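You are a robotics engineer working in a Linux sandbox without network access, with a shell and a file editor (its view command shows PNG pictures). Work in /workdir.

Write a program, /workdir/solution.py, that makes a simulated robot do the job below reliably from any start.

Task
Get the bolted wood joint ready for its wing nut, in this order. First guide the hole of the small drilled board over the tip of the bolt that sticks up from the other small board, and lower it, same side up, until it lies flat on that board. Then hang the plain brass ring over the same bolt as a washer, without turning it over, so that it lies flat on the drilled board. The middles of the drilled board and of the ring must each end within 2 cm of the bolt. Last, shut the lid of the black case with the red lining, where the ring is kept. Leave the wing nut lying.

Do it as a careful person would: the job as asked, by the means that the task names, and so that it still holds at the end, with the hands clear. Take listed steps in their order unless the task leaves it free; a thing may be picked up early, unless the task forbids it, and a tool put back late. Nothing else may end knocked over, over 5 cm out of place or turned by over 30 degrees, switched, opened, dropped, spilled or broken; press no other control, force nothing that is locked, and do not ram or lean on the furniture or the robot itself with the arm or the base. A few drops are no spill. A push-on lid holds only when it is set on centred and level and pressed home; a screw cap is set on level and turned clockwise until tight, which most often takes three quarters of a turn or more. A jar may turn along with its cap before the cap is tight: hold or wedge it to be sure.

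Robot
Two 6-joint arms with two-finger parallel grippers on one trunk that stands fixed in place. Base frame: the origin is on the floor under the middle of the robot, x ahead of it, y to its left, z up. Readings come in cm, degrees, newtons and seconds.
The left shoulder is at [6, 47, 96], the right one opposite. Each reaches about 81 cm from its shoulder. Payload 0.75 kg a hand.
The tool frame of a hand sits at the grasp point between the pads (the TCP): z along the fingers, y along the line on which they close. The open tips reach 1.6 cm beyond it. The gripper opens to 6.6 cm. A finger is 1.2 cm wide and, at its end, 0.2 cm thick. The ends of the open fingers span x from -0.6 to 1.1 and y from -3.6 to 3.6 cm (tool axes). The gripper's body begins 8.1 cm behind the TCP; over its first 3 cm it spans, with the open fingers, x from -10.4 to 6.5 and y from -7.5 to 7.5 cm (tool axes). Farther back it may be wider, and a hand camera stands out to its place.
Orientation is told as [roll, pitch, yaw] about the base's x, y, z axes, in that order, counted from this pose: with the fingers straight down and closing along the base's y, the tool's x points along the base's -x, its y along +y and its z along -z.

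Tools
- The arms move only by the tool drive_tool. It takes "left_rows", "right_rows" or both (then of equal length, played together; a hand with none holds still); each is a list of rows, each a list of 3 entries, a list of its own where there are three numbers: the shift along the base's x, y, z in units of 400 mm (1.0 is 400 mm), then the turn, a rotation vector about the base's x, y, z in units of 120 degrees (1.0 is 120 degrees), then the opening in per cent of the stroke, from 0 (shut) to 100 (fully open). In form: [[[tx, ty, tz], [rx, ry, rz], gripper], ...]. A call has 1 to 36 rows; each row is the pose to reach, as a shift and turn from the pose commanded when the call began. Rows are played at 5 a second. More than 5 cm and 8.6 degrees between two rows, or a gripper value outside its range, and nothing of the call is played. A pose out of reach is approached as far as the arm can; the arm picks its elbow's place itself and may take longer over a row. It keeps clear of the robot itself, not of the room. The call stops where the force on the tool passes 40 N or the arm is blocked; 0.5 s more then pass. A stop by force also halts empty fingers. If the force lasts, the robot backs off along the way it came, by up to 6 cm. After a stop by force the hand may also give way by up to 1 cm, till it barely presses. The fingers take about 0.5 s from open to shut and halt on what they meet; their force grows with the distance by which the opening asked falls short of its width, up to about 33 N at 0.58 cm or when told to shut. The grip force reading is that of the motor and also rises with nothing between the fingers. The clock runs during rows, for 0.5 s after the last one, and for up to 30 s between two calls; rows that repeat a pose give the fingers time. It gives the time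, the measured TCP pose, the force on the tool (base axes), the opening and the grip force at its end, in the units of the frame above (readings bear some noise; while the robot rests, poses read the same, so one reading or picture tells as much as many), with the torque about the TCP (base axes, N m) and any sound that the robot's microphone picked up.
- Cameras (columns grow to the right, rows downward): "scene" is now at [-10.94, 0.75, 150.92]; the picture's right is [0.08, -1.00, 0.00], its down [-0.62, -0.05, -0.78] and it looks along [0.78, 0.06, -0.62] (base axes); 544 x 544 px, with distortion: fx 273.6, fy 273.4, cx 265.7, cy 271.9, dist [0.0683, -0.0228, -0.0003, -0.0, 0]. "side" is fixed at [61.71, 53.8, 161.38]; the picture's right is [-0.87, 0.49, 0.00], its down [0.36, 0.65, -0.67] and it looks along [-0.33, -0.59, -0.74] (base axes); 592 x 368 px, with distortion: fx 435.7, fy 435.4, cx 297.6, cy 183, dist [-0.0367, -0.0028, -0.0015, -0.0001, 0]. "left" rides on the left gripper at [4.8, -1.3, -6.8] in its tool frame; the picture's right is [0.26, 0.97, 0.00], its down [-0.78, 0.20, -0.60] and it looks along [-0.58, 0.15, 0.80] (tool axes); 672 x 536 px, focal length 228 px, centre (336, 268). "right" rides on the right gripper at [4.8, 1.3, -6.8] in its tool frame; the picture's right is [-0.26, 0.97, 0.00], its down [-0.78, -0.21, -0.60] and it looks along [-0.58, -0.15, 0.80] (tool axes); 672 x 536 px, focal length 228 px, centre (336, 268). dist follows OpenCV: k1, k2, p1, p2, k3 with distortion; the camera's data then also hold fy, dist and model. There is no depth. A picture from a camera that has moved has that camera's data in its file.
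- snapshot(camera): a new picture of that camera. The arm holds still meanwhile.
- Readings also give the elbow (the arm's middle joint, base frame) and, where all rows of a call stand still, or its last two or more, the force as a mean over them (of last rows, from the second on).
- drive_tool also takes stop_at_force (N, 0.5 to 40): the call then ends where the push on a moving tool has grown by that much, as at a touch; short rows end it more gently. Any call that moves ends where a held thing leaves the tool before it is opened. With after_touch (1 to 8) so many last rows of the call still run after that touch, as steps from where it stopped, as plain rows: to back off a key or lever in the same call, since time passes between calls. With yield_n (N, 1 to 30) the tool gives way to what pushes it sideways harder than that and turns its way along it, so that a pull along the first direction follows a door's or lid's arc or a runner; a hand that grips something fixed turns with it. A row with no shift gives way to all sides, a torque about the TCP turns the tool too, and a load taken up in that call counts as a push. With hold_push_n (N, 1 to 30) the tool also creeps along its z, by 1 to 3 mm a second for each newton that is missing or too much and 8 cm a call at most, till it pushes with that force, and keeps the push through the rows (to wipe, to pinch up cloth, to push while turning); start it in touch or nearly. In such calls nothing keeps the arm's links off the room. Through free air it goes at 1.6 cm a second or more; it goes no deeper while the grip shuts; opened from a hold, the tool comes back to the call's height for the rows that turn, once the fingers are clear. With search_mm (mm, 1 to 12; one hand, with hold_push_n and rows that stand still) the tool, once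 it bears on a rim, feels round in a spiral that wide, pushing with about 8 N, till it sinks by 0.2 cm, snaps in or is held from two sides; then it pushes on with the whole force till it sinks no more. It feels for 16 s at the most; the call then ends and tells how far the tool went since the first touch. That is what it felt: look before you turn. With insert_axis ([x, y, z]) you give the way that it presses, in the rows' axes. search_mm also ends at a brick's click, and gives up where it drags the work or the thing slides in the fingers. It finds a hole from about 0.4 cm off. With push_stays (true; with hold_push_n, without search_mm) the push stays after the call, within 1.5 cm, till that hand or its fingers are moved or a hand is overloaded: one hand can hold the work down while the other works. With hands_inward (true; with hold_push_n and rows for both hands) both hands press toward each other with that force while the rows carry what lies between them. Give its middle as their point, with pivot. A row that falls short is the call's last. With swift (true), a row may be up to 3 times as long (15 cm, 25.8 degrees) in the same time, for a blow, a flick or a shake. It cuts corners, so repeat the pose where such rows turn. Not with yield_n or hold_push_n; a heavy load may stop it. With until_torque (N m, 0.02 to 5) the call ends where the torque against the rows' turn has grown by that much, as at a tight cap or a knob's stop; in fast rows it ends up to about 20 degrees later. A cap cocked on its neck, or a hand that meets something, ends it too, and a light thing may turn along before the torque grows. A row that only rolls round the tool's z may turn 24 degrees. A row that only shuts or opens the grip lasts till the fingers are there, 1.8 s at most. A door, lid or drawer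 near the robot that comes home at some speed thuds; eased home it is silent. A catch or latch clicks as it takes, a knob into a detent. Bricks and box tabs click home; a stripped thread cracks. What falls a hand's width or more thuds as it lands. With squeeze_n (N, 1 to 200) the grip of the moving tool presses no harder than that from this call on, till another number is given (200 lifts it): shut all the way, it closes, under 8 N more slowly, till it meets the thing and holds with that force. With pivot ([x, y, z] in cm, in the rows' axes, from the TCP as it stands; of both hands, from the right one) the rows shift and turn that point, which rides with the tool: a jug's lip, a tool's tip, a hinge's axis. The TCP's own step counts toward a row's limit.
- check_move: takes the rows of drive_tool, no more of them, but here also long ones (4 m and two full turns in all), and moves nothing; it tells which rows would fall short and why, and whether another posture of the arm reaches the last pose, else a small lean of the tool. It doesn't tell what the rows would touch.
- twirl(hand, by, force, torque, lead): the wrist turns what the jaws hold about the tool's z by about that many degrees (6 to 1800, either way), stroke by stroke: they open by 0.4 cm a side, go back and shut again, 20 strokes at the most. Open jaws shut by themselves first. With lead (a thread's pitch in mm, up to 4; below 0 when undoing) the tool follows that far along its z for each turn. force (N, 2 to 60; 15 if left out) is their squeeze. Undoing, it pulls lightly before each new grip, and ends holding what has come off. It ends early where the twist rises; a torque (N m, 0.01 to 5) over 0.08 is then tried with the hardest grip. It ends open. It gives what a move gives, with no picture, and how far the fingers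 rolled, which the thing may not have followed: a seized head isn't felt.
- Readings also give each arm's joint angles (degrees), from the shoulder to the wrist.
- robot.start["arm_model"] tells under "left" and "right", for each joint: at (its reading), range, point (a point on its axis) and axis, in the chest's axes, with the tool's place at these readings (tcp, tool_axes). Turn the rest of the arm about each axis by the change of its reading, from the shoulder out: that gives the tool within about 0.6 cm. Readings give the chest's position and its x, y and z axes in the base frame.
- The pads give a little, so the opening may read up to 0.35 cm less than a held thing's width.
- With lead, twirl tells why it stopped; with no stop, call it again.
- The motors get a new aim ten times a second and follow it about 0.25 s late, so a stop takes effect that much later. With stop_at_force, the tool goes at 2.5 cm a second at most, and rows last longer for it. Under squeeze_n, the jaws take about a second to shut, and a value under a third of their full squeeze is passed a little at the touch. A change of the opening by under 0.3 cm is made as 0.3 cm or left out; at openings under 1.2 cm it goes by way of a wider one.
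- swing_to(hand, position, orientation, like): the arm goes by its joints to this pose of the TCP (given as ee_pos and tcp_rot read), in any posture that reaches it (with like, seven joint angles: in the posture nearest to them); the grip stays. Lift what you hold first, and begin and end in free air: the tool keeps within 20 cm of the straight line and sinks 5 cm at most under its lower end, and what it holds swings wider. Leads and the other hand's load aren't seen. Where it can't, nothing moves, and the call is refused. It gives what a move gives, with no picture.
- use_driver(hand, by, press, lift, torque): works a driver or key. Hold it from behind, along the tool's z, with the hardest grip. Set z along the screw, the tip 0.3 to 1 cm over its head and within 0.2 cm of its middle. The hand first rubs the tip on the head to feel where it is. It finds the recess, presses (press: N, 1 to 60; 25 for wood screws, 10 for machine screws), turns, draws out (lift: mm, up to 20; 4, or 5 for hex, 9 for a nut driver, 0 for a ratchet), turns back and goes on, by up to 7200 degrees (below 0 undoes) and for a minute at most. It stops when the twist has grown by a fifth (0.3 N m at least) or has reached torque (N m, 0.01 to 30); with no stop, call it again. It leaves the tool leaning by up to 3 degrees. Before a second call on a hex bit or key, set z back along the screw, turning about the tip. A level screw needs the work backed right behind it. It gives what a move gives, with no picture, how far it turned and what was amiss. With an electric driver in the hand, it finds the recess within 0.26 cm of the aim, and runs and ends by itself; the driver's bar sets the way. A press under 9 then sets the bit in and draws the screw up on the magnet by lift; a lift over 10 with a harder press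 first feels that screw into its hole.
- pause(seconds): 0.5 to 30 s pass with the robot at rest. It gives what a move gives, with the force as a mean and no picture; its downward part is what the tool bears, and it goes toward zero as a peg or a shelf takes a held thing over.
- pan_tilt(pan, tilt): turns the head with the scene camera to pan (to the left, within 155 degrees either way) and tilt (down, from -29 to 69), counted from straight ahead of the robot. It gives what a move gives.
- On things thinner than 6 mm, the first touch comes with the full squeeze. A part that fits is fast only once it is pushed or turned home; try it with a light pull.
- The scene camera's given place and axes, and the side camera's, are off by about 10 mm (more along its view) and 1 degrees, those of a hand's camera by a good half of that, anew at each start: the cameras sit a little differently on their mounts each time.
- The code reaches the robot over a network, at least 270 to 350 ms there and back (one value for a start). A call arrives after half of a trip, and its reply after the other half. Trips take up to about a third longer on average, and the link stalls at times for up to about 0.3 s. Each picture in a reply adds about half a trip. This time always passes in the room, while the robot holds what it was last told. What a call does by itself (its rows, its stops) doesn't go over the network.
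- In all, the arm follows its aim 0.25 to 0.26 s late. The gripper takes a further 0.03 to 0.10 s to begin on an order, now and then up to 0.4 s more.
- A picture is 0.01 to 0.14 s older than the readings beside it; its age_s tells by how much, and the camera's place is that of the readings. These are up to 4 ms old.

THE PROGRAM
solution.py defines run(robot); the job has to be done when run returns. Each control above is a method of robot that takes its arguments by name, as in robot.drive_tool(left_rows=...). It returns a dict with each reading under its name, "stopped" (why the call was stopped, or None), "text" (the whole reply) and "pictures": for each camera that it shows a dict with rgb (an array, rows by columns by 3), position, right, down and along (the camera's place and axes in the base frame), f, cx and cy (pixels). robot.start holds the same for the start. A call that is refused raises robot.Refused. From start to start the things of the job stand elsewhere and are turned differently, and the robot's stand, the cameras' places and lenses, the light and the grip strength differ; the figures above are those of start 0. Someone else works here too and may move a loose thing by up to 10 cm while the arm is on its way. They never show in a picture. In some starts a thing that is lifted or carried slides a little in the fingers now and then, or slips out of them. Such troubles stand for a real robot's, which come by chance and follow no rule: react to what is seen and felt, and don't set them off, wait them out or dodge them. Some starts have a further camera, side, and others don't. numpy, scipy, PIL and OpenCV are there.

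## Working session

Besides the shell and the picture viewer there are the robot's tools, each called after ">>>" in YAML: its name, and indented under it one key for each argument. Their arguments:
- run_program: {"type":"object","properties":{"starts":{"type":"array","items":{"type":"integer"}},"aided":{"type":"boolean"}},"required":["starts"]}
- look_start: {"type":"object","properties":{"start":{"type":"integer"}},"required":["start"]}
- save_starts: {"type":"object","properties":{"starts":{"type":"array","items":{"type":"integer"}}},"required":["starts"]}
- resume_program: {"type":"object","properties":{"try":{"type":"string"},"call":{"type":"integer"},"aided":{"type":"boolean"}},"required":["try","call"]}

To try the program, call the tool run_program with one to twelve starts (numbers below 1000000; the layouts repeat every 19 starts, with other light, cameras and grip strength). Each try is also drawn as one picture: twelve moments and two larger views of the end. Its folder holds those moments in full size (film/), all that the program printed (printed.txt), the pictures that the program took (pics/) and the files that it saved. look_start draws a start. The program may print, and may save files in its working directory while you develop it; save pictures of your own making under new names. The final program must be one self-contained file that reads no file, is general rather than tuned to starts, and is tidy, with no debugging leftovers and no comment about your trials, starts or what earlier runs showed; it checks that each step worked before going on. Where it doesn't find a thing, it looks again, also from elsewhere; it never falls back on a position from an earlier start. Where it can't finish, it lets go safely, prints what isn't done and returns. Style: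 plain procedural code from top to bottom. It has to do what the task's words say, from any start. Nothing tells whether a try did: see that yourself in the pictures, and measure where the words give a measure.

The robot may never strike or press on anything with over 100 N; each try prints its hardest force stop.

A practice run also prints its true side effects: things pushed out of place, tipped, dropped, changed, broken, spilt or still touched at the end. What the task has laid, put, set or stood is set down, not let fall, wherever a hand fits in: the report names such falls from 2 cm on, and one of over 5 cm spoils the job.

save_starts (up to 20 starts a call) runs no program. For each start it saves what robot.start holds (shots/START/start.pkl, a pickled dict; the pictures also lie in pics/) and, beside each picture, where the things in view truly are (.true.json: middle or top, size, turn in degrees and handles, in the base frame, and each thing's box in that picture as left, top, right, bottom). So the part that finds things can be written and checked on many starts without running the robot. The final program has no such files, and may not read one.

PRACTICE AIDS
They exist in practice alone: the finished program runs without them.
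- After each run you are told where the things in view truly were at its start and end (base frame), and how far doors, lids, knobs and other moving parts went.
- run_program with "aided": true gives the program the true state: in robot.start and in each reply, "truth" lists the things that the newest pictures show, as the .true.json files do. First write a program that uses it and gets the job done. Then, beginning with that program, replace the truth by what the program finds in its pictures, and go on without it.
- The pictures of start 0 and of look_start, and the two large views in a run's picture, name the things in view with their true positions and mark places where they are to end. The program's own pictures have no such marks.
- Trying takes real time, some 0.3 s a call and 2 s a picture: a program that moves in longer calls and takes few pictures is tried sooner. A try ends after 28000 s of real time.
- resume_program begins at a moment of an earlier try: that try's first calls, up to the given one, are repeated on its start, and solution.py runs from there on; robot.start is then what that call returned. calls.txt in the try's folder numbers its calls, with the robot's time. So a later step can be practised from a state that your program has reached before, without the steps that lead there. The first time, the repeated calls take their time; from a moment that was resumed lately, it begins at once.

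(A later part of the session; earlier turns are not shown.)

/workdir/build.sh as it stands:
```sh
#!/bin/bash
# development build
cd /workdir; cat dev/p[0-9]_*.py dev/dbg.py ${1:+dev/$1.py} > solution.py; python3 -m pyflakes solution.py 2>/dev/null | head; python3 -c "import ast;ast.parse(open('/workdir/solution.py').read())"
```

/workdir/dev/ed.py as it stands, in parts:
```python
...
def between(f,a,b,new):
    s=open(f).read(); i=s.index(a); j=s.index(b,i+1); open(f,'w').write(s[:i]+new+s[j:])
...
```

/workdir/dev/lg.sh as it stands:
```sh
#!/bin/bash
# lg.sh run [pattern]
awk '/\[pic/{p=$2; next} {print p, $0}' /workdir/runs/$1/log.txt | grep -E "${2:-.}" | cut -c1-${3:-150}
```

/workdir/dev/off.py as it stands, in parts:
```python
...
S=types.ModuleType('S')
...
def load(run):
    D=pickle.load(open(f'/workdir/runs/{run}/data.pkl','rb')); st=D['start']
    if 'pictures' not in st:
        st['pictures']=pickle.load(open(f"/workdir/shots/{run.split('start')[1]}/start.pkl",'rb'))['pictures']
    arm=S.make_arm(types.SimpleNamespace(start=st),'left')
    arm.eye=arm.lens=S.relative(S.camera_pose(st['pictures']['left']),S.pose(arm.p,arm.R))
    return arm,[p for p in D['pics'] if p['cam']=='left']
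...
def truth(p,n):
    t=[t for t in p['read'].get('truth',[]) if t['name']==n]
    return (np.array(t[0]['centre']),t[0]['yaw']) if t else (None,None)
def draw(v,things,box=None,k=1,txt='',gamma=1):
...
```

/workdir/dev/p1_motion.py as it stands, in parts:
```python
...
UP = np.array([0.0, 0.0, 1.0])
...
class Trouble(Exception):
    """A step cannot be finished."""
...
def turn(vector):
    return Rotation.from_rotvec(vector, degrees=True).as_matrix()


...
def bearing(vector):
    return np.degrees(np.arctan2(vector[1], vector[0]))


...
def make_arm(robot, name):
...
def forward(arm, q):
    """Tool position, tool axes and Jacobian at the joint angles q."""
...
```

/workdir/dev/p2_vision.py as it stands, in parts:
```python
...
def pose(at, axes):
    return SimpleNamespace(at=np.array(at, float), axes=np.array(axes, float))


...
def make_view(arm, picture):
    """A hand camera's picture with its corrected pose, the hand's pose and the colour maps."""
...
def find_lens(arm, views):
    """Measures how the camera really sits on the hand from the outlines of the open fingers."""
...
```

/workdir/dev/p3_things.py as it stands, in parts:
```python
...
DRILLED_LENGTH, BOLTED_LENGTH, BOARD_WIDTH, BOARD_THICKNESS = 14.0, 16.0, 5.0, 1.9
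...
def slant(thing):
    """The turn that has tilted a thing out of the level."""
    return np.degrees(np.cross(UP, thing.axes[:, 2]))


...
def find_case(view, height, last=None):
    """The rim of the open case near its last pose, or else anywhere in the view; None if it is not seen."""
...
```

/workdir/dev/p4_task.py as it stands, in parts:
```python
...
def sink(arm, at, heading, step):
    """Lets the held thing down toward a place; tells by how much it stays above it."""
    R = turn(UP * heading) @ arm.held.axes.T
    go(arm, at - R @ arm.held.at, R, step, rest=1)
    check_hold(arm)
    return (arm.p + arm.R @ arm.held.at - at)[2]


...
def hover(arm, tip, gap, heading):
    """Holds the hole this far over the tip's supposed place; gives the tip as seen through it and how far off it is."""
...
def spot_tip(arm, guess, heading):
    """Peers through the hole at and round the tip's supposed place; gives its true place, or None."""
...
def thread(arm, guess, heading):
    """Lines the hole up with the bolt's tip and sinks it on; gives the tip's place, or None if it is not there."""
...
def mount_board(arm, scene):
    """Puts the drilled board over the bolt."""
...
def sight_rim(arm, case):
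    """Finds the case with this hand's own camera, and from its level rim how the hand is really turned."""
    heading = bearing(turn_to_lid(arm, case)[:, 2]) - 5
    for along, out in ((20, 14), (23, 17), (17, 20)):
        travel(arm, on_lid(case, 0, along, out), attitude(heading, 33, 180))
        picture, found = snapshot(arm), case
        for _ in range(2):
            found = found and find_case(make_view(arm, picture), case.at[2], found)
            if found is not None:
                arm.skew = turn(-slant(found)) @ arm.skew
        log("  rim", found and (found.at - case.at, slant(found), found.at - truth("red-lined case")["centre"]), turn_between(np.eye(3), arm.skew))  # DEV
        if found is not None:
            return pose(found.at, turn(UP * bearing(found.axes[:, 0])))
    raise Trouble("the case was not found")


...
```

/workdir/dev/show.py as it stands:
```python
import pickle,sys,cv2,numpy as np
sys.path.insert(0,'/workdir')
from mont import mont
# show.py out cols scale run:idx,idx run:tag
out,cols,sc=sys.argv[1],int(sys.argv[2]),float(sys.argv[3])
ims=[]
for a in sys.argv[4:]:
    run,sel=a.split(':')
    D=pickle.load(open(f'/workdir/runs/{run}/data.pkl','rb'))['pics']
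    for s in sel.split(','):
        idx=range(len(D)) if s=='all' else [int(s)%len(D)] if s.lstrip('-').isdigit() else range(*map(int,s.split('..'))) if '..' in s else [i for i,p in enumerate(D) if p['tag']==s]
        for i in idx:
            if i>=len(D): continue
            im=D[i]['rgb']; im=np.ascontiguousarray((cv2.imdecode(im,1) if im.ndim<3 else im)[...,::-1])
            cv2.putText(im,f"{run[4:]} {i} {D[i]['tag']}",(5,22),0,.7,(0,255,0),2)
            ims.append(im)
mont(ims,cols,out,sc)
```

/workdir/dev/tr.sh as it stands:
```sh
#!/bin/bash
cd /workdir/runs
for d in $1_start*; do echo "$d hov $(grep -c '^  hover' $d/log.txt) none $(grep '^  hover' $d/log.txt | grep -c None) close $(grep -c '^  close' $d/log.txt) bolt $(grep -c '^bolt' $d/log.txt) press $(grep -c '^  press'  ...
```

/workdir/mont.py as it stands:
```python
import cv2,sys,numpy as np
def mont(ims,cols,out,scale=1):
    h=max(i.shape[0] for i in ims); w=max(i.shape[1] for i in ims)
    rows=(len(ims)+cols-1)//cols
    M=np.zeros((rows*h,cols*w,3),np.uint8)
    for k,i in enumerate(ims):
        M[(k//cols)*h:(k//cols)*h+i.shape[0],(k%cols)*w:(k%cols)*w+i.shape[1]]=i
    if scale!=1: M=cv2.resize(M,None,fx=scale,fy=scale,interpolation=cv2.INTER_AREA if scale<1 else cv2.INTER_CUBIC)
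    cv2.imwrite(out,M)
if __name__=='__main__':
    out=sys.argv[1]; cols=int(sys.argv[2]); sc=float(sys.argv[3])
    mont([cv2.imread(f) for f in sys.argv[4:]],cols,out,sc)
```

>>> run_program:
  starts: [35,41,39,44]
  aided: true

```text
start 35: the program ran to its end; ended at 173 s after 105 calls; force stops 0; side effects: none; picture: runs/017_start35/film.png
truly, at the start (base frame, cm): drilled board middle [41.4, 18.5, 80.9], turned -90.0 degrees; board with bolt middle [42.4, 2.9, 83.1], turned 176.0 degrees; brass ring middle [37.9, -10.3, 85.4], turned -90.0 degrees; red-lined case lid middle [52.7, -15.4, 92.2], turned to 104.0 degrees (shut 0.0, open 104.0); cleaner spray trigger middle [41.7, -30.1, 102.6], turned to -0.0 degrees (shut 0.0, open 22.0); weed control spray trigger middle [50.9, -29.5, 102.6], turned to -0.0 degrees (shut 0.0, open 22.0); cleaner spray bottle middle [39.3, -32.8, 93.5], turned -132.0 degrees; buffing pad middle [37.9, -10.3, 82.9], turned -90.0 degrees; weed control spray bottle middle [48.5, -32.2, 93.5], turned -132.0 degrees; red-lined case middle [42.0, -14.8, 82.5], turned -93.0 degrees; coiled black cable middle [43.8, -18.4, 81.6]; glue bottle cap middle [30.8, -48.3, 91.1], turned -150.0 degrees; glue bottle middle [30.8, -48.3, 86.2], turned -150.0 degrees; putty tin middle [41.3, -53.5, 90.8], turned -150.0 degrees; small screwdriver middle [52.7, 31.2, 82.0], turned -2.0 degrees; steel rod middle [45.3, -56.2, 97.2], turned 2.0 degrees
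truly, at the end (base frame, cm): drilled board middle [42.7, 2.8, 82.8], turned -109.0 degrees; board with bolt middle [42.6, 2.8, 83.1], turned 176.0 degrees; brass ring middle [42.5, 2.7, 84.2], turned -74.0 degrees; red-lined case lid middle [42.0, -14.8, 86.2], turned to -0.0 degrees (shut 0.0, open 104.0); buffing pad middle [37.9, -10.3, 82.9], turned -90.0 degrees; cleaner spray trigger middle [41.7, -30.1, 102.6], turned to -0.0 degrees (shut 0.0, open 22.0); red-lined case middle [42.1, -14.8, 82.5], turned -93.0 degrees; coiled black cable middle [43.9, -18.4, 81.6]; cleaner spray bottle middle [39.3, -32.8, 93.5], turned -132.0 degrees; weed control spray trigger middle [50.9, -29.5, 102.6], turned to -0.0 degrees (shut 0.0, open 22.0); weed control spray bottle middle [48.5, -32.2, 93.5], turned -132.0 degrees; small screwdriver middle [52.7, 31.2, 82.0], turned -2.0 degrees; wing nut middle [57.0, 13.0, 81.0], turned -90.0 degrees; pliers handle middle [48.7, 33.6, 80.4], turned to 0.0 degrees (shut 0.0, open 30.0); pliers middle [48.5, 35.5, 80.4], turned -12.0 degrees; bent chrome tube middle [57.6, 30.3, 81.1], turned -106.0 degrees
truly, parts that move: red-lined case lid turns from 0 (shut) to 104 (open) degrees: 104 at the start, -0 to 104 on the way, -0 at the end; cleaner spray trigger turns from 0 (shut) to 22 (open) degrees: -0 at the start, -0 to -0 on the way, -0 at the end; weed control spray trigger turns from 0 (shut) to 22 (open) degrees: -0 at the start, -0 to -0 on the way, -0 at the end; pliers handle turns from 0 (shut) to 30 (open) degrees: 0 at the start, 0 to 0 on the way, 0 at the end; parts organiser lid turns from 0 (shut) to 92 (open) degrees: -0 at the start, -0 to -0 on the way, -0 at the end; smoked plastic case lid turns from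 0 (shut) to 100 (open) degrees: -0 at the start, -0 to -0 on the way, -0 at the end; clear storage box lid turns from 0 (shut) to 100 (open) degrees: -0 at the start, -0 to -0 on the way, -0 at the end

start 41: the program ran to its end; ended at 224 s after 134 calls; force stops 0; side effects: none; picture: runs/017_start41/film.png
truly, at the start (base frame, cm): drilled board middle [37.3, 19.0, 80.9], turned -90.0 degrees; board with bolt middle [39.6, 4.6, 83.1], turned -95.0 degrees; brass ring middle [37.9, -15.3, 85.4], turned -90.0 degrees; red-lined case lid middle [52.7, -20.4, 92.2], turned to 104.0 degrees (shut 0.0, open 104.0); cleaner spray trigger middle [41.7, -35.1, 102.6], turned to -0.0 degrees (shut 0.0, open 22.0); weed control spray trigger middle [50.9, -34.5, 102.6], turned to -0.0 degrees (shut 0.0, open 22.0); cleaner spray bottle middle [39.3, -37.8, 93.5], turned -132.0 degrees; weed control spray bottle middle [48.5, -37.2, 93.5], turned -132.0 degrees; buffing pad middle [37.9, -15.3, 82.9], turned -90.0 degrees; coiled black cable middle [43.8, -23.4, 81.6]; red-lined case middle [42.0, -19.8, 82.5], turned -93.0 degrees; glue bottle cap middle [30.8, -53.3, 91.1], turned -150.0 degrees; glue bottle middle [30.8, -53.3, 86.2], turned -150.0 degrees; smoked plastic case lid middle [69.9, -17.1, 104.3], turned to -0.0 degrees (shut 0.0, open 100.0); putty tin middle [41.3, -58.5, 90.8], turned -150.0 degrees; steel rod middle [45.3, -61.2, 97.2], turned 2.0 degrees
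truly, at the end (base frame, cm): drilled board middle [39.8, 4.5, 82.8], turned -115.0 degrees; board with bolt middle [39.7, 4.5, 83.1], turned -95.0 degrees; brass ring middle [39.9, 4.4, 84.2], turned -73.0 degrees; red-lined case lid middle [42.4, -20.0, 86.2], turned to -0.0 degrees (shut 0.0, open 104.0); buffing pad middle [38.3, -15.5, 82.9], turned -90.0 degrees; cleaner spray trigger middle [41.7, -35.1, 102.6], turned to -0.0 degrees (shut 0.0, open 22.0); red-lined case middle [42.4, -20.0, 82.5], turned -92.0 degrees; coiled black cable middle [44.2, -23.6, 81.6]; weed control spray trigger middle [50.9, -34.5, 102.6], turned to -0.0 degrees (shut 0.0, open 22.0); cleaner spray bottle middle [39.3, -37.8, 93.5], turned -132.0 degrees; weed control spray bottle middle [48.5, -37.2, 93.5], turned -132.0 degrees; small screwdriver middle [52.7, 26.2, 82.0], turned -2.0 degrees; wing nut middle [57.0, 8.0, 81.0], turned -90.0 degrees; pliers handle middle [48.7, 28.6, 80.4], turned to 0.0 degrees (shut 0.0, open 30.0); pliers middle [48.5, 30.5, 80.4], turned -12.0 degrees; bent chrome tube middle [57.6, 25.3, 81.1], turned -106.0 degrees
truly, parts that move: red-lined case lid turns from 0 (shut) to 104 (open) degrees: 104 at the start, -0 to 104 on the way, -0 at the end; cleaner spray trigger turns from 0 (shut) to 22 (open) degrees: -0 at the start, -0 to -0 on the way, -0 at the end; weed control spray trigger turns from 0 (shut) to 22 (open) degrees: -0 at the start, -0 to -0 on the way, -0 at the end; smoked plastic case lid turns from 0 (shut) to 100 (open) degrees: -0 at the start, -0 to -0 on the way, -0 at the end; pliers handle turns from 0 (shut) to 30 (open) degrees: 0 at the start, 0 to 0 on the way, 0 at the end; parts organiser lid turns from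 0 (shut) to 92 (open) degrees: -0 at the start, -0 to -0 on the way, -0 at the end; clear storage box lid turns from 0 (shut) to 100 (open) degrees: -0 at the start, -0 to -0 on the way, -0 at the end
mount_board: the thing slipped out of the fingers
check_board: the drilled board is not on the bolt

start 39: the program ran to its end; ended at 205 s after 122 calls; force stops 0; side effects: none; picture: runs/017_start39/film.png
truly, at the start (base frame, cm): drilled board middle [44.2, 20.6, 80.9], turned -90.0 degrees; board with bolt middle [49.9, 4.2, 83.1], turned -50.0 degrees; brass ring middle [42.9, -15.3, 85.4], turned -90.0 degrees; red-lined case lid middle [57.7, -20.4, 92.2], turned to 104.0 degrees (shut 0.0, open 104.0); cleaner spray trigger middle [46.7, -35.1, 102.6], turned to -0.0 degrees (shut 0.0, open 22.0); buffing pad middle [42.9, -15.3, 82.9], turned -90.0 degrees; weed control spray trigger middle [55.9, -34.5, 102.6], turned to -0.0 degrees (shut 0.0, open 22.0); cleaner spray bottle middle [44.3, -37.8, 93.5], turned -132.0 degrees; red-lined case middle [47.0, -19.8, 82.5], turned -93.0 degrees; coiled black cable middle [48.8, -23.4, 81.6]; weed control spray bottle middle [53.5, -37.2, 93.5], turned -132.0 degrees; glue bottle cap middle [35.8, -53.3, 91.1], turned -150.0 degrees; small screwdriver middle [57.7, 26.2, 82.0], turned -2.0 degrees; glue bottle middle [35.8, -53.3, 86.2], turned -150.0 degrees; smoked plastic case lid middle [74.9, -17.1, 104.3], turned to -0.0 degrees (shut 0.0, open 100.0)
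truly, at the end (base frame, cm): drilled board middle [49.8, 3.7, 82.8], turned -108.0 degrees; board with bolt middle [49.7, 3.7, 83.1], turned -50.0 degrees; brass ring middle [49.6, 3.7, 84.2], turned -70.0 degrees; red-lined case lid middle [46.8, -19.9, 86.2], turned to -0.0 degrees (shut 0.0, open 104.0); buffing pad middle [42.7, -15.4, 82.9], turned -90.0 degrees; cleaner spray trigger middle [46.7, -35.1, 102.6], turned to -0.0 degrees (shut 0.0, open 22.0); red-lined case middle [46.9, -19.9, 82.5], turned -93.0 degrees; coiled black cable middle [48.7, -23.5, 81.6]; cleaner spray bottle middle [44.3, -37.8, 93.5], turned -132.0 degrees; weed control spray trigger middle [55.9, -34.5, 102.6], turned to -0.0 degrees (shut 0.0, open 22.0); weed control spray bottle middle [53.5, -37.2, 93.5], turned -132.0 degrees; small screwdriver middle [57.7, 26.2, 82.0], turned -2.0 degrees; wing nut middle [62.0, 8.0, 81.0], turned -90.0 degrees; 50 mm bolt middle [64.9, -21.6, 80.9], turned -75.0 degrees; pliers handle middle [53.7, 28.6, 80.4], turned to 0.0 degrees (shut 0.0, open 30.0); 40 mm bolt middle [64.7, -11.8, 80.9], turned -75.0 degrees
truly, parts that move: red-lined case lid turns from 0 (shut) to 104 (open) degrees: 104 at the start, -0 to 104 on the way, -0 at the end; cleaner spray trigger turns from 0 (shut) to 22 (open) degrees: -0 at the start, -0 to -0 on the way, -0 at the end; weed control spray trigger turns from 0 (shut) to 22 (open) degrees: -0 at the start, -0 to -0 on the way, -0 at the end; smoked plastic case lid turns from 0 (shut) to 100 (open) degrees: -0 at the start, -0 to -0 on the way, -0 at the end; pliers handle turns from 0 (shut) to 30 (open) degrees: 0 at the start, 0 to 0 on the way, 0 at the end; oilstone box lid turns from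 0 (shut) to 108 (open) degrees: 108 at the start, 108 to 108 on the way, 108 at the end; clear storage box lid turns from 0 (shut) to 100 (open) degrees: -0 at the start, -0 to -0 on the way, -0 at the end; parts organiser lid turns from 0 (shut) to 92 (open) degrees: -0 at the start, -0 to -0 on the way, -0 at the end

start 44: the program ran to its end; ended at 179 s after 98 calls; force stops 0; side effects: none; picture: runs/017_start44/film.png
truly, at the start (base frame, cm): drilled board middle [39.9, 20.4, 80.9], turned -90.0 degrees; board with bolt middle [44.6, 5.7, 83.1], turned -80.0 degrees; brass ring middle [37.9, -15.3, 85.4], turned -90.0 degrees; red-lined case lid middle [52.7, -20.4, 92.2], turned to 104.0 degrees (shut 0.0, open 104.0); cleaner spray trigger middle [41.7, -35.1, 102.6], turned to -0.0 degrees (shut 0.0, open 22.0); weed control spray trigger middle [50.9, -34.5, 102.6], turned to -0.0 degrees (shut 0.0, open 22.0); buffing pad middle [37.9, -15.3, 82.9], turned -90.0 degrees; cleaner spray bottle middle [39.3, -37.8, 93.5], turned -132.0 degrees; red-lined case middle [42.0, -19.8, 82.5], turned -93.0 degrees; coiled black cable middle [43.8, -23.4, 81.6]; weed control spray bottle middle [48.5, -37.2, 93.5], turned -132.0 degrees; glue bottle cap middle [30.8, -53.3, 91.1], turned -150.0 degrees; wing nut middle [57.0, 8.0, 81.0], turned -90.0 degrees; small screwdriver middle [52.7, 26.2, 82.0], turned -2.0 degrees; smoked plastic case lid middle [69.9, -17.1, 104.3], turned to -0.0 degrees (shut 0.0, open 100.0); glue bottle middle [30.8, -53.3, 86.2], turned -150.0 degrees
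truly, at the end (base frame, cm): drilled board middle [44.7, 5.7, 82.8], turned -112.0 degrees; board with bolt middle [44.6, 5.8, 83.1], turned -80.0 degrees; brass ring middle [44.9, 5.6, 84.2], turned -69.0 degrees; red-lined case lid middle [41.7, -20.0, 86.2], turned to -0.0 degrees (shut 0.0, open 104.0); buffing pad middle [37.6, -15.6, 82.9], turned -89.0 degrees; cleaner spray trigger middle [41.7, -35.1, 102.6], turned to -0.0 degrees (shut 0.0, open 22.0); red-lined case middle [41.8, -20.0, 82.5], turned -92.0 degrees; coiled black cable middle [43.6, -23.7, 81.6]; weed control spray trigger middle [50.9, -34.5, 102.6], turned to -0.0 degrees (shut 0.0, open 22.0); cleaner spray bottle middle [39.3, -37.8, 93.5], turned -132.0 degrees; weed control spray bottle middle [48.5, -37.2, 93.5], turned -132.0 degrees; small screwdriver middle [52.7, 26.2, 82.0], turned -2.0 degrees; wing nut middle [57.0, 8.0, 81.0], turned -90.0 degrees; pliers handle middle [48.7, 28.6, 80.4], turned to 0.0 degrees (shut 0.0, open 30.0); pliers middle [48.5, 30.5, 80.4], turned -12.0 degrees; smoked plastic case middle [70.0, -17.1, 101.0], turned -90.0 degrees
truly, parts that move: red-lined case lid turns from 0 (shut) to 104 (open) degrees: 104 at the start, -0 to 104 on the way, -0 at the end; cleaner spray trigger turns from 0 (shut) to 22 (open) degrees: -0 at the start, -0 to -0 on the way, -0 at the end; weed control spray trigger turns from 0 (shut) to 22 (open) degrees: -0 at the start, -0 to -0 on the way, -0 at the end; smoked plastic case lid turns from 0 (shut) to 100 (open) degrees: -0 at the start, -0 to -0 on the way, -0 at the end; pliers handle turns from 0 (shut) to 30 (open) degrees: 0 at the start, 0 to 0 on the way, 0 at the end; oilstone box lid turns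 from 0 (shut) to 108 (open) degrees: 108 at the start, 108 to 108 on the way, 108 at the end; parts organiser lid turns from 0 (shut) to 92 (open) degrees: -0 at the start, -0 to -0 on the way, -0 at the end; clear storage box lid turns from 0 (shut) to 100 (open) degrees: -0 at the start, -0 to -0 on the way, -0 at the end
```

```bash
cd /workdir; dev/tr.sh 017 | cut -c1-200; grep -E "rim|straddle|joint below|ring laid" runs/017_*/log.txt | sed 's/array//g; s/runs.//; s/.log.txt//'; python3 dev/show.py v/a.png 4 0.6 017_start35:sight_rim 017_start41:sight_rim 017_start39:sight_rim 017_start44:sight_rim
```

```text
017_start35 hov 2 none 0 close 7 bolt 1 press 4  [ 5.21  2.09 -2.81]
017_start39 hov 12 none 0 close 8 bolt 1 press 4  [ 0.59  1.99 -2.98]
017_start41 hov 6 none 0 close 11 bolt 1 press 6  [-1.26 -0.79 -0.22]
14 TROUBLE mount_board the thing slipped out of the fingers 51.6 [37.07 19.1  88.35] 0.0  {centre: [37.4, 18.9, 80.9], yaw: -90.0, tilt: 0, foot_top_z: [80.0, 81.9]} {centre: [37.9, -15.3, 85.4], yaw:
16 TROUBLE check_board the drilled board is not on the bolt 57.8 [37.08 19.1  93.86] 6.61  {centre: [37.4, 18.9, 80.9], yaw: -90.0, tilt: 0, foot_top_z: [80.0, 81.9]} {centre: [37.9, -15.3, 85.4], yaw
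017_start44 hov 2 none 0 close 7 bolt 1 press 8  [ 0.83  0.66 -0.71]
017_start35:  joint below [0.27 0.17 0.19] [1. 1. 1. 1.] [0.42 0.58 1.   1.  ]
017_start35:  ring laid [-0.38 -0.34  0.05]
017_start35:  [pic 28 sight_rim] t=127.4
017_start35:  rim (([ 1.23,  0.62, -0.45]), ([-0.01, -0.01,  0.  ]), ([-0.7 , -0.46,  2.2 ])) [-1.99  0.57  0.  ]
017_start35:  straddle 0 [-0.15 -0.1   0.04]
017_start39:  joint below [-0.53 -0.41  0.  ] [0.6 1.  1.  1. ] [0.42 0.42 1.   1.  ]
017_start39:  ring laid [0.36 0.39 0.26]
017_start39:  [pic 35 sight_rim] t=160.3
017_start39:  rim (([ 1.26,  1.12, -0.58]), ([-0.57, -0.04,  0.  ]), ([0.01, 0.11, 1.61])) [3.14 1.38 0.01]
017_start39:  straddle 0 [0.   0.12 0.11]
017_start41:  joint below [-0.   -0.1  -0.04] [0.67 1.   1.   1.  ] [0.5 0.5 1.  1. ]
017_start41:  ring laid [ 0.19 -0.15  0.14]
017_start41:  [pic 40 sight_rim] t=170.8
017_start41:  rim None [0. 0. 0.]
017_start41:  [pic 41 sight_rim] t=173.1
017_start41:  rim (([-0.84,  1.45,  0.99]), ([ 0.03, -0.02,  0.  ]), ([-0.47,  1.66,  3.56])) [-2.11  2.53 -0.  ]
017_start41:  straddle 0 [-0.18 -0.21 -0.03]
017_start44:  joint below [-0.04 -0.02  0.06] [1. 1. 1. 1.] [0.42 0.5  1.   1.  ]
017_start44:  ring laid [ 0.31 -0.2   0.08]
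017_start44:  [pic 24 sight_rim] t=122.3
017_start44:  rim (([ 1.88,  0.65, -0.24]), ([-0.54, -0.06,  0.  ]), ([1.26, 0.31, 1.93])) [4.82 3.03 0.01]
017_start44:  straddle 0 [-0.38 -0.2  -0.01]
```

View /workdir/v/a.png

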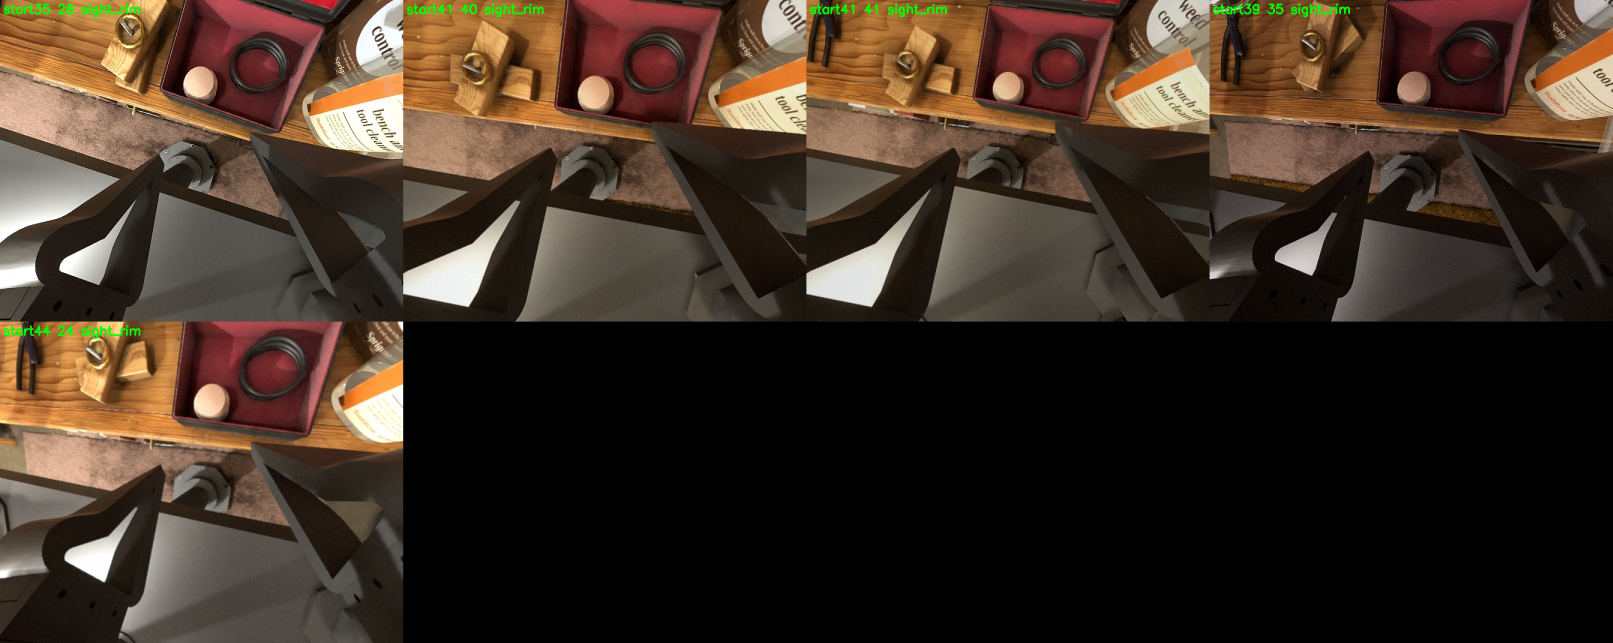

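```bash
cd /workdir; cat > dev/t31.py <<'E'
from off import *
ims=[]
for run in sorted(glob.glob('/workdir/runs/017_*')):
    run=run.split('/')[-1]
    D=pickle.load(open(f'/workdir/runs/{run}/data.pkl','rb'))
    arm=S.make_arm(types.SimpleNamespace(start=D['start']),'right')
    P=[p for p in D['pics'] if p['cam']=='right']
    for p in P: p['rgb']=cv2.imdecode(p['rgb'],1)
    for k,v in P[1]['state'].items(): setattr(arm,k,v)
    for sel in ([1],[0,1],[0]):
        arm.lens=arm.eye
        vs=[S.make_view(arm,P[i]) for i in sel]
        h=S.find_lens(arm,vs)
        v=S.make_view(arm,P[-1]); case=S.find_case(v,85)
        print(run,sel,arm.lens.at-arm.eye.at,h.match,case and (v.hand.at+S.turn(-S.slant(case))@(case.at-v.hand.at)-truth(P[-1],'red-lined case')[0]-[0,0,2.5]))
        if len(sel)==1: ims.append(draw(vs[-1],[h],None,1,run+str(sel),.7))
mont(ims,4,'v/a.png',.6)
E
python3 dev/t31.py
```

```text
017_start35 [1] [ 0.65  0.03 -0.12] [0.82] [-0.22 -0.32  0.13]
017_start35 [0, 1] [ 0.65  0.03 -0.12] [0.91] [-0.22 -0.32  0.13]
017_start35 [0] [ 0.65  0.02 -0.12] [0.7] [-0.22 -0.3   0.13]
017_start39 [1] [ 0.25 -0.37  0.3 ] [0.73] [ 0.19  0.59 -1.01]
017_start39 [0, 1] [ 0.29 -0.41  0.39] [0.86] [ 0.24  0.83 -1.07]
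017_start39 [0] [ 0.51 -0.09 -0.33] [0.75] [ 0.22  0.17 -0.36]
017_start41 [1] [-0.6  -0.26  1.18] [0.73] [-0.51  2.05 -0.27]
017_start41 [0, 1] [-0.41  0.12  0.44] [0.89] [-0.53  1.37  0.47]
017_start41 [0] [-0.42  0.11  0.45] [0.7] [-0.53  1.38  0.45]
017_start44 [1] [-0.25 -0.66  0.21] [0.86] [ 0.89  1.13 -0.83]
017_start44 [0, 1] [ 0.01 -0.27 -0.63] [0.86] [0.88 0.42 0.01]
017_start44 [0] [-0.01 -0.3  -0.61] [0.7] [ 0.88  0.45 -0.02]
```

View /workdir/v/a.png

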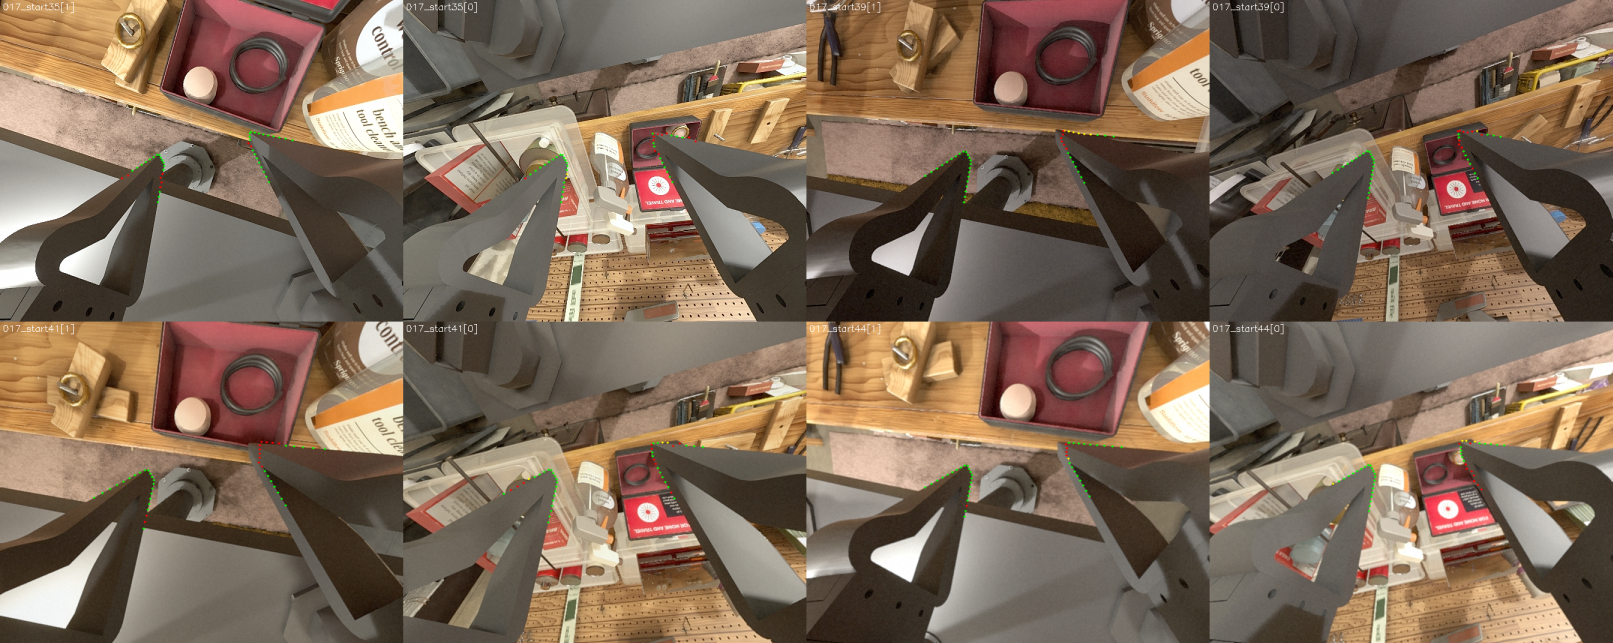

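```bash
cd /workdir; python3 - <<'E'
import sys; sys.path.insert(0,'dev'); from ed import *
sub(P4,"((20, 14), (23, 17), (17, 20))","((17.5, 15), (20, 18), (15, 19))")
sub(P4,"            return pose(found.at, turn(UP * bearing(found.axes[:, 0])))\n","            return pose(np.r_[found.at[:2], (found.at[2] + case.at[2]) / 2], turn(UP * bearing(found.axes[:, 0])))\n")
E
dev/lg.sh 017_start39 "hover|lower|bolt|held|tip" 170 | sed 's/array//g'; python3 - <<'E'
import pickle,numpy as np,sys
sys.path.insert(0,'dev')
from off import *
D=pickle.load(open('runs/017_start39/data.pkl','rb'))
arm=S.make_arm(types.SimpleNamespace(start=D['start']),'left')
for m in D['moves']:
    if m[0]=='left' and 45<m[10]<100: print(m[9],m[10],S.forward(arm,m[2])[0],S.forward(arm,m[5])[0]-S.forward(arm,m[2])[0],m[8],m[5].round(0))
E
```

```text
9     held [ 0.33 -0.    0.02] [0.93 0.23] [0.78 1.   1.   1.   1.  ]
10     held [0.33 0.   0.02] [ 0.64 -0.3 ] [0.78 1.   1.   1.   1.  ]
10 bolt [49.46  3.   81.47] [49.43  2.85 81.43] -18.35
11     held [0.33 0.01 0.01] [-0.18  0.22] [0.44 0.75 1.   1.   1.  ]
11     tip [-0.01 -0.02  0.08  0.3 ] 177.92 156.22 17.8 39.92
11   hover 2.0 [-0.05  0.05  1.43] [ 0.18  0.25 -0.  ] ('true', ([ 0.2 ,  0.2 , -1.35]), 1)
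12     held [0.33 0.02 0.01] [0.05 0.09] [0.67 0.5  1.   1.   1.  ]
12     tip [-0.01 -0.01  0.01  0.19] 162.53 139.43 16.49 92.41
12   hover 0.9 [-0.06 -0.19  1.03] [ 0.07  0.18 -0.  ] ('true', ([ 0.1 ,  0.2 , -1.05]), 1)
13     held [0.33 0.02 0.01] [ 0.55 -0.35] [0.44 0.62 1.   1.   1.  ]
13     tip [-0.01 -0.01  0.06 -0.05] 172.69 153.63 18.49 218.68
13   hover 0.9 [-0.04  0.04  0.49] [ 0.03 -0.06 -0.  ] ('true', ([ 0.  ,  0.  , -0.45]), 0)
14     held [0.34 0.03 0.01] [0.45 0.14] [0.67 0.5  1.   1.   1.  ]
14     tip [-0.01 -0.   -0.09  0.04] 170.93 144.97 17.89 144.04
14   hover 0.9 [ 0.09 -0.04  0.97] [-0.08  0.06 -0.  ] ('true', ([-0.1 ,  0.1 , -0.95]), 0)
15     held [0.34 0.03 0.01] [-0.01  0.12] [0.67 0.5  1.   1.   1.  ]
15     tip [-0.01  0.   -0.13  0.08] 168.93 129.84 17.01 152.2
15   hover 0.9 [ 0.09 -0.18  0.56] [-0.1   0.12 -0.  ] ('true', ([-0.1 ,  0.1 , -0.55]), 1)
16     held [0.34 0.03 0.01] [-0.05  0.15] [0.56 0.5  1.   1.   1.  ]
16     tip [-0.01 -0.   -0.12  0.11] 188.62 155.02 19.55 132.99
16   hover 0.9 [ 0.07 -0.11  0.75] [-0.08  0.14 -0.  ] ('true', ([-0.1 ,  0.1 , -0.75]), 1)
17     held [0.33 0.03 0.01] [ 0.3  -0.14] [0.44 0.5  1.   1.   1.  ]
17     tip [-0.01  0.    0.12 -0.03] 173.53 148.99 17.23 178.23
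17   hover 0.9 [-0.08  0.09  0.92] [ 0.1  -0.07 -0.  ] ('true', ([ 0.1 , -0.1 , -0.85]), 0)
18     held [0.33 0.03 0.01] [ 0.33 -0.22] [0.56 0.5  1.   1.   1.  ]
18     tip [-0.01  0.01  0.16 -0.01] 180.71 142.55 18.1 193.35
18   hover 0.9 [-0.13  0.    0.54] [ 0.14 -0.06 -0.  ] ('true', ([ 0.1 ,  0.  , -0.55]), 0)
19     held [0.34 0.03 0.01] [0.27 0.17] [0.56 0.5  1.   1.   1.  ]
19     tip [-0.01  0.   -0.06  0.05] 159.2 133.73 15.67 152.8
19   hover 0.9 [ 0.01 -0.02  0.85] [-0.05  0.06 -0.  ] ('true', ([-0.1 ,  0.  , -0.85]), 0)
20     held [0.34 0.03 0.01] [0.   0.22] [0.67 0.5  1.   1.   1.  ]
20     tip [-0.01  0.   -0.05 -0.03] 184.44 154.97 21.39 149.92
20   hover 0.9 [0.06 0.01 1.32] [-0.05 -0.02 -0.  ] ('true', ([-0.1 ,  0.  , -1.35]), 1)
21     held [0.34 0.03 0.01] [0.15 0.17] [0.44 0.5  1.   1.   1.  ]
21     tip [-0.   -0.   -0.2   0.05] 175.37 140.09 17.81 131.39
21   hover 0.9 [ 0.11 -0.01  0.91] [-0.18  0.11 -0.  ] ('true', ([-0.1 ,  0.1 , -0.85]), 0)
22     held [0.34 0.03 0.02] [-0.07  0.07] [0.56 0.5  1.   1.   1.  ]
22     tip [-0.01  0.   -0.06  0.02] 165.33 136.4 17.34 155.96
22   hover 0.9 [ 0.04 -0.08  0.97] [-0.05  0.03 -0.  ] ('true', ([ 0.  ,  0.  , -0.95]), 1)
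22   lower 0.07 ('true', ([ 0.  ,  0.  , -0.95]), 1)
31   held ring [-0.03  0.05 -0.06] [-2.69  1.38] [0.94]
31   lower 0.27 ('true', ([-0.1 ,  0.  ,  4.35]), 0)
carry 46.6 [49.42  3.76 88.75] [-0.06  0.03 -0.39] True [  51.   40.   69.  -26.   46. -131.]
<genexpr> 49.3 [49.41  3.74 87.14] [ 0.24 -0.14  0.73] True [  51.   41.   70.  -27.   44. -129.]
carry 50.8 [49.41  3.74 88.74] [-0.18  0.02 -0.81] True [  51.   40.   70.  -26.   46. -130.]
carry 52.2 [49.41  3.74 88.74] [ 0.05 -0.01  0.03] True [  51.   40.   69.  -26.   46. -131.]
<genexpr> 55.3 [49.41  3.77 87.14] [0.13 0.1  0.75] True [  51.   40.   71.  -28.   44. -129.]
carry 56.7 [49.42  3.77 88.74] [ 0.05 -0.13 -0.37] True [  51.   40.   70.  -27.   45. -130.]
carry 58.6 [49.4   3.71 88.74] [ 0.05 -0.09 -0.15] True [  51.   40.   70.  -26.   45. -131.]
carry 60.5 [49.39  3.73 88.74] [-0.07  0.08  0.04] True [  51.   39.   70.  -26.   46. -131.]
<genexpr> 63.6 [49.42  3.75 87.14] [0.01 0.08 0.74] True [  51.   40.   71.  -28.   44. -129.]
carry 65.1 [49.42  3.75 88.74] [-0.19  0.1  -0.59] True [  51.   40.   70.  -26.   46. -131.]
carry 66.5 [49.42  3.76 88.74] [-0.17  0.03 -0.36] True [  51.   40.   70.  -26.   46. -131.]
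carry 68.4 [49.44  3.7  88.74] [ 0.02 -0.   -0.04] True [  51.   40.   69.  -26.   46. -131.]
<genexpr> 71.5 [49.4   3.75 87.14] [ 0.17 -0.14  0.75] True [  51.   40.   70.  -27.   44. -130.]
carry 73.0 [49.4   3.75 88.74] [-0.02  0.01 -0.72] True [  51.   40.   70.  -26.   45. -131.]
carry 74.4 [49.4   3.75 88.74] [0.04 0.03 0.42] True [  51.   39.   70.  -26.   46. -131.]
<genexpr> 77.9 [49.41  3.74 87.14] [-0.02  0.09  0.73] True [  51.   40.   71.  -28.   44. -128.]
carry 79.3 [49.41  3.74 88.74] [ 0.    0.07 -0.93] True [  51.   41.   70.  -26.   46. -131.]
carry 80.8 [49.4   3.74 88.74] [0.09 0.   0.02] True [  51.   40.   70.  -26.   46. -131.]
carry 82.8 [49.34  3.83 88.74] [ 0.05 -0.03  0.07] True [  51.   39.   70.  -27.   46. -130.]
<genexpr> 85.9 [49.33  3.79 87.14] [-0.13  0.16  0.09] True [  51.   40.   72.  -28.   43. -128.]
<genexpr> 87.7 [49.33  3.79 86.34] [-0.06  0.03  0.07] True [  51.   41.   72.  -28.   42. -128.]
set_down 90.6 [49.33  3.79 83.14] [ 0.03 -0.04  0.47] True [  51.   44.   73.  -31.   39. -125.]
rise 95.9 [49.38  3.78 86.11] [ 0.01 -0.04 -0.63] True [  51.   42.   72.  -29.   42. -127.]
rise 97.3 [49.38  3.78 86.11] [-0.15  0.1  -0.42] True [  51.   42.   72.  -28.   43. -128.]
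rise 99.6 [49.23  3.88 93.91] [ 0.13 -0.2   0.29] True [  51.   36.   65.  -23.   53. -135.]
```

```bash
cd /workdir; cat > dev/t32.py <<'E'
from off import *
import sys
tot=[0,0]
for run in sorted(glob.glob('/workdir/runs/%s_*'%sys.argv[1])):
    D=pickle.load(open(run+'/data.pkl','rb'))
    arm=S.make_arm(types.SimpleNamespace(start=D['start']),'left')
    mv=[m for m in D['moves'] if m[0]=='left']; o=[]
    for a,m in zip(mv,mv[1:]):
        if m[9]=='<genexpr>' and a[9]!='<genexpr>':
            e=S.forward(arm,m[5])[0]-S.forward(arm,m[2])[0]
            prev=S.forward(arm,a[2])[0]-S.forward(arm,a[1])[0]
            ok=e[2]<.45; tot[int(ok)]+=1
            o.append(('OK' if ok else 'x')+f"({prev[2]:.1f})")
    print(run[-11:],*o)
print(tot)
E
python3 dev/t32.py '01[567]'
```

```text
015_start13 OK(0.1)
015_start21 OK(-0.9)
015_start22 OK(-0.9)
015_start23 x(0.2) x(0.6) OK(0.6)
015_start24 OK(-0.6)
015_start25 x(-0.2) OK(0.7)
015_start27 x(-0.6) x(0.5) x(0.9) OK(-0.1)
015_start28 OK(-0.6)
015_start29 x(-0.1) OK(0.8)
015_start30 OK(-1.0)
015_start34
015_start36
016_start31 OK(-0.1)
016_start32 x(0.0) OK(0.9)
016_start34 OK(0.0)
016_start35 OK(-0.1)
016_start36 OK(-1.4)
016_start37 OK(0.2)
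016_start38 x(-0.0) x(0.8) OK(-0.1)
016_start39 OK(-0.1)
016_start40 x(0.1) x(0.9) OK(0.9)
016_start41 OK(-1.1)
016_start42 x(-1.3) x(0.5) x(0.8) OK(0.8)
016_start43 OK(-0.8)
017_start35 OK(-1.2)
017_start39 x(-0.2) x(0.8) x(0.2) x(0.4) x(0.7) OK(-0.0)
017_start41 x(-1.1) x(0.6) x(0.6) OK(1.0)
017_start44 OK(-0.6)
[23, 26]
```

```bash
cd /workdir; python3 - <<'E'
import sys; sys.path.insert(0,'dev'); from ed import *
between(P4,"def thread(","def mount_board(",'''def thread(arm, guess, heading):
    """Lines the hole up with the bolt's tip on the way down and sinks it on; gives the tip's place, or None."""
    for _ in range(12):
        tip = spot_tip(arm, guess, heading)
        if tip is None:
            return None
        for gap in (1.1, 0.85, 0.65, 0.5):
            guess = tip
            tip, off = hover(arm, guess, gap, heading)
            if tip is None or off < 0.15:
                break
        if off < 0.15 and all(sink(arm, tip + (BOARD_THICKNESS - depth) * UP, heading, 0.25) < 0.45 for depth in (0.7, 1.5)):
            return tip
    raise Trouble("the hole did not go over the bolt")


''')
E
./build.sh
```

```text
(no output)
```

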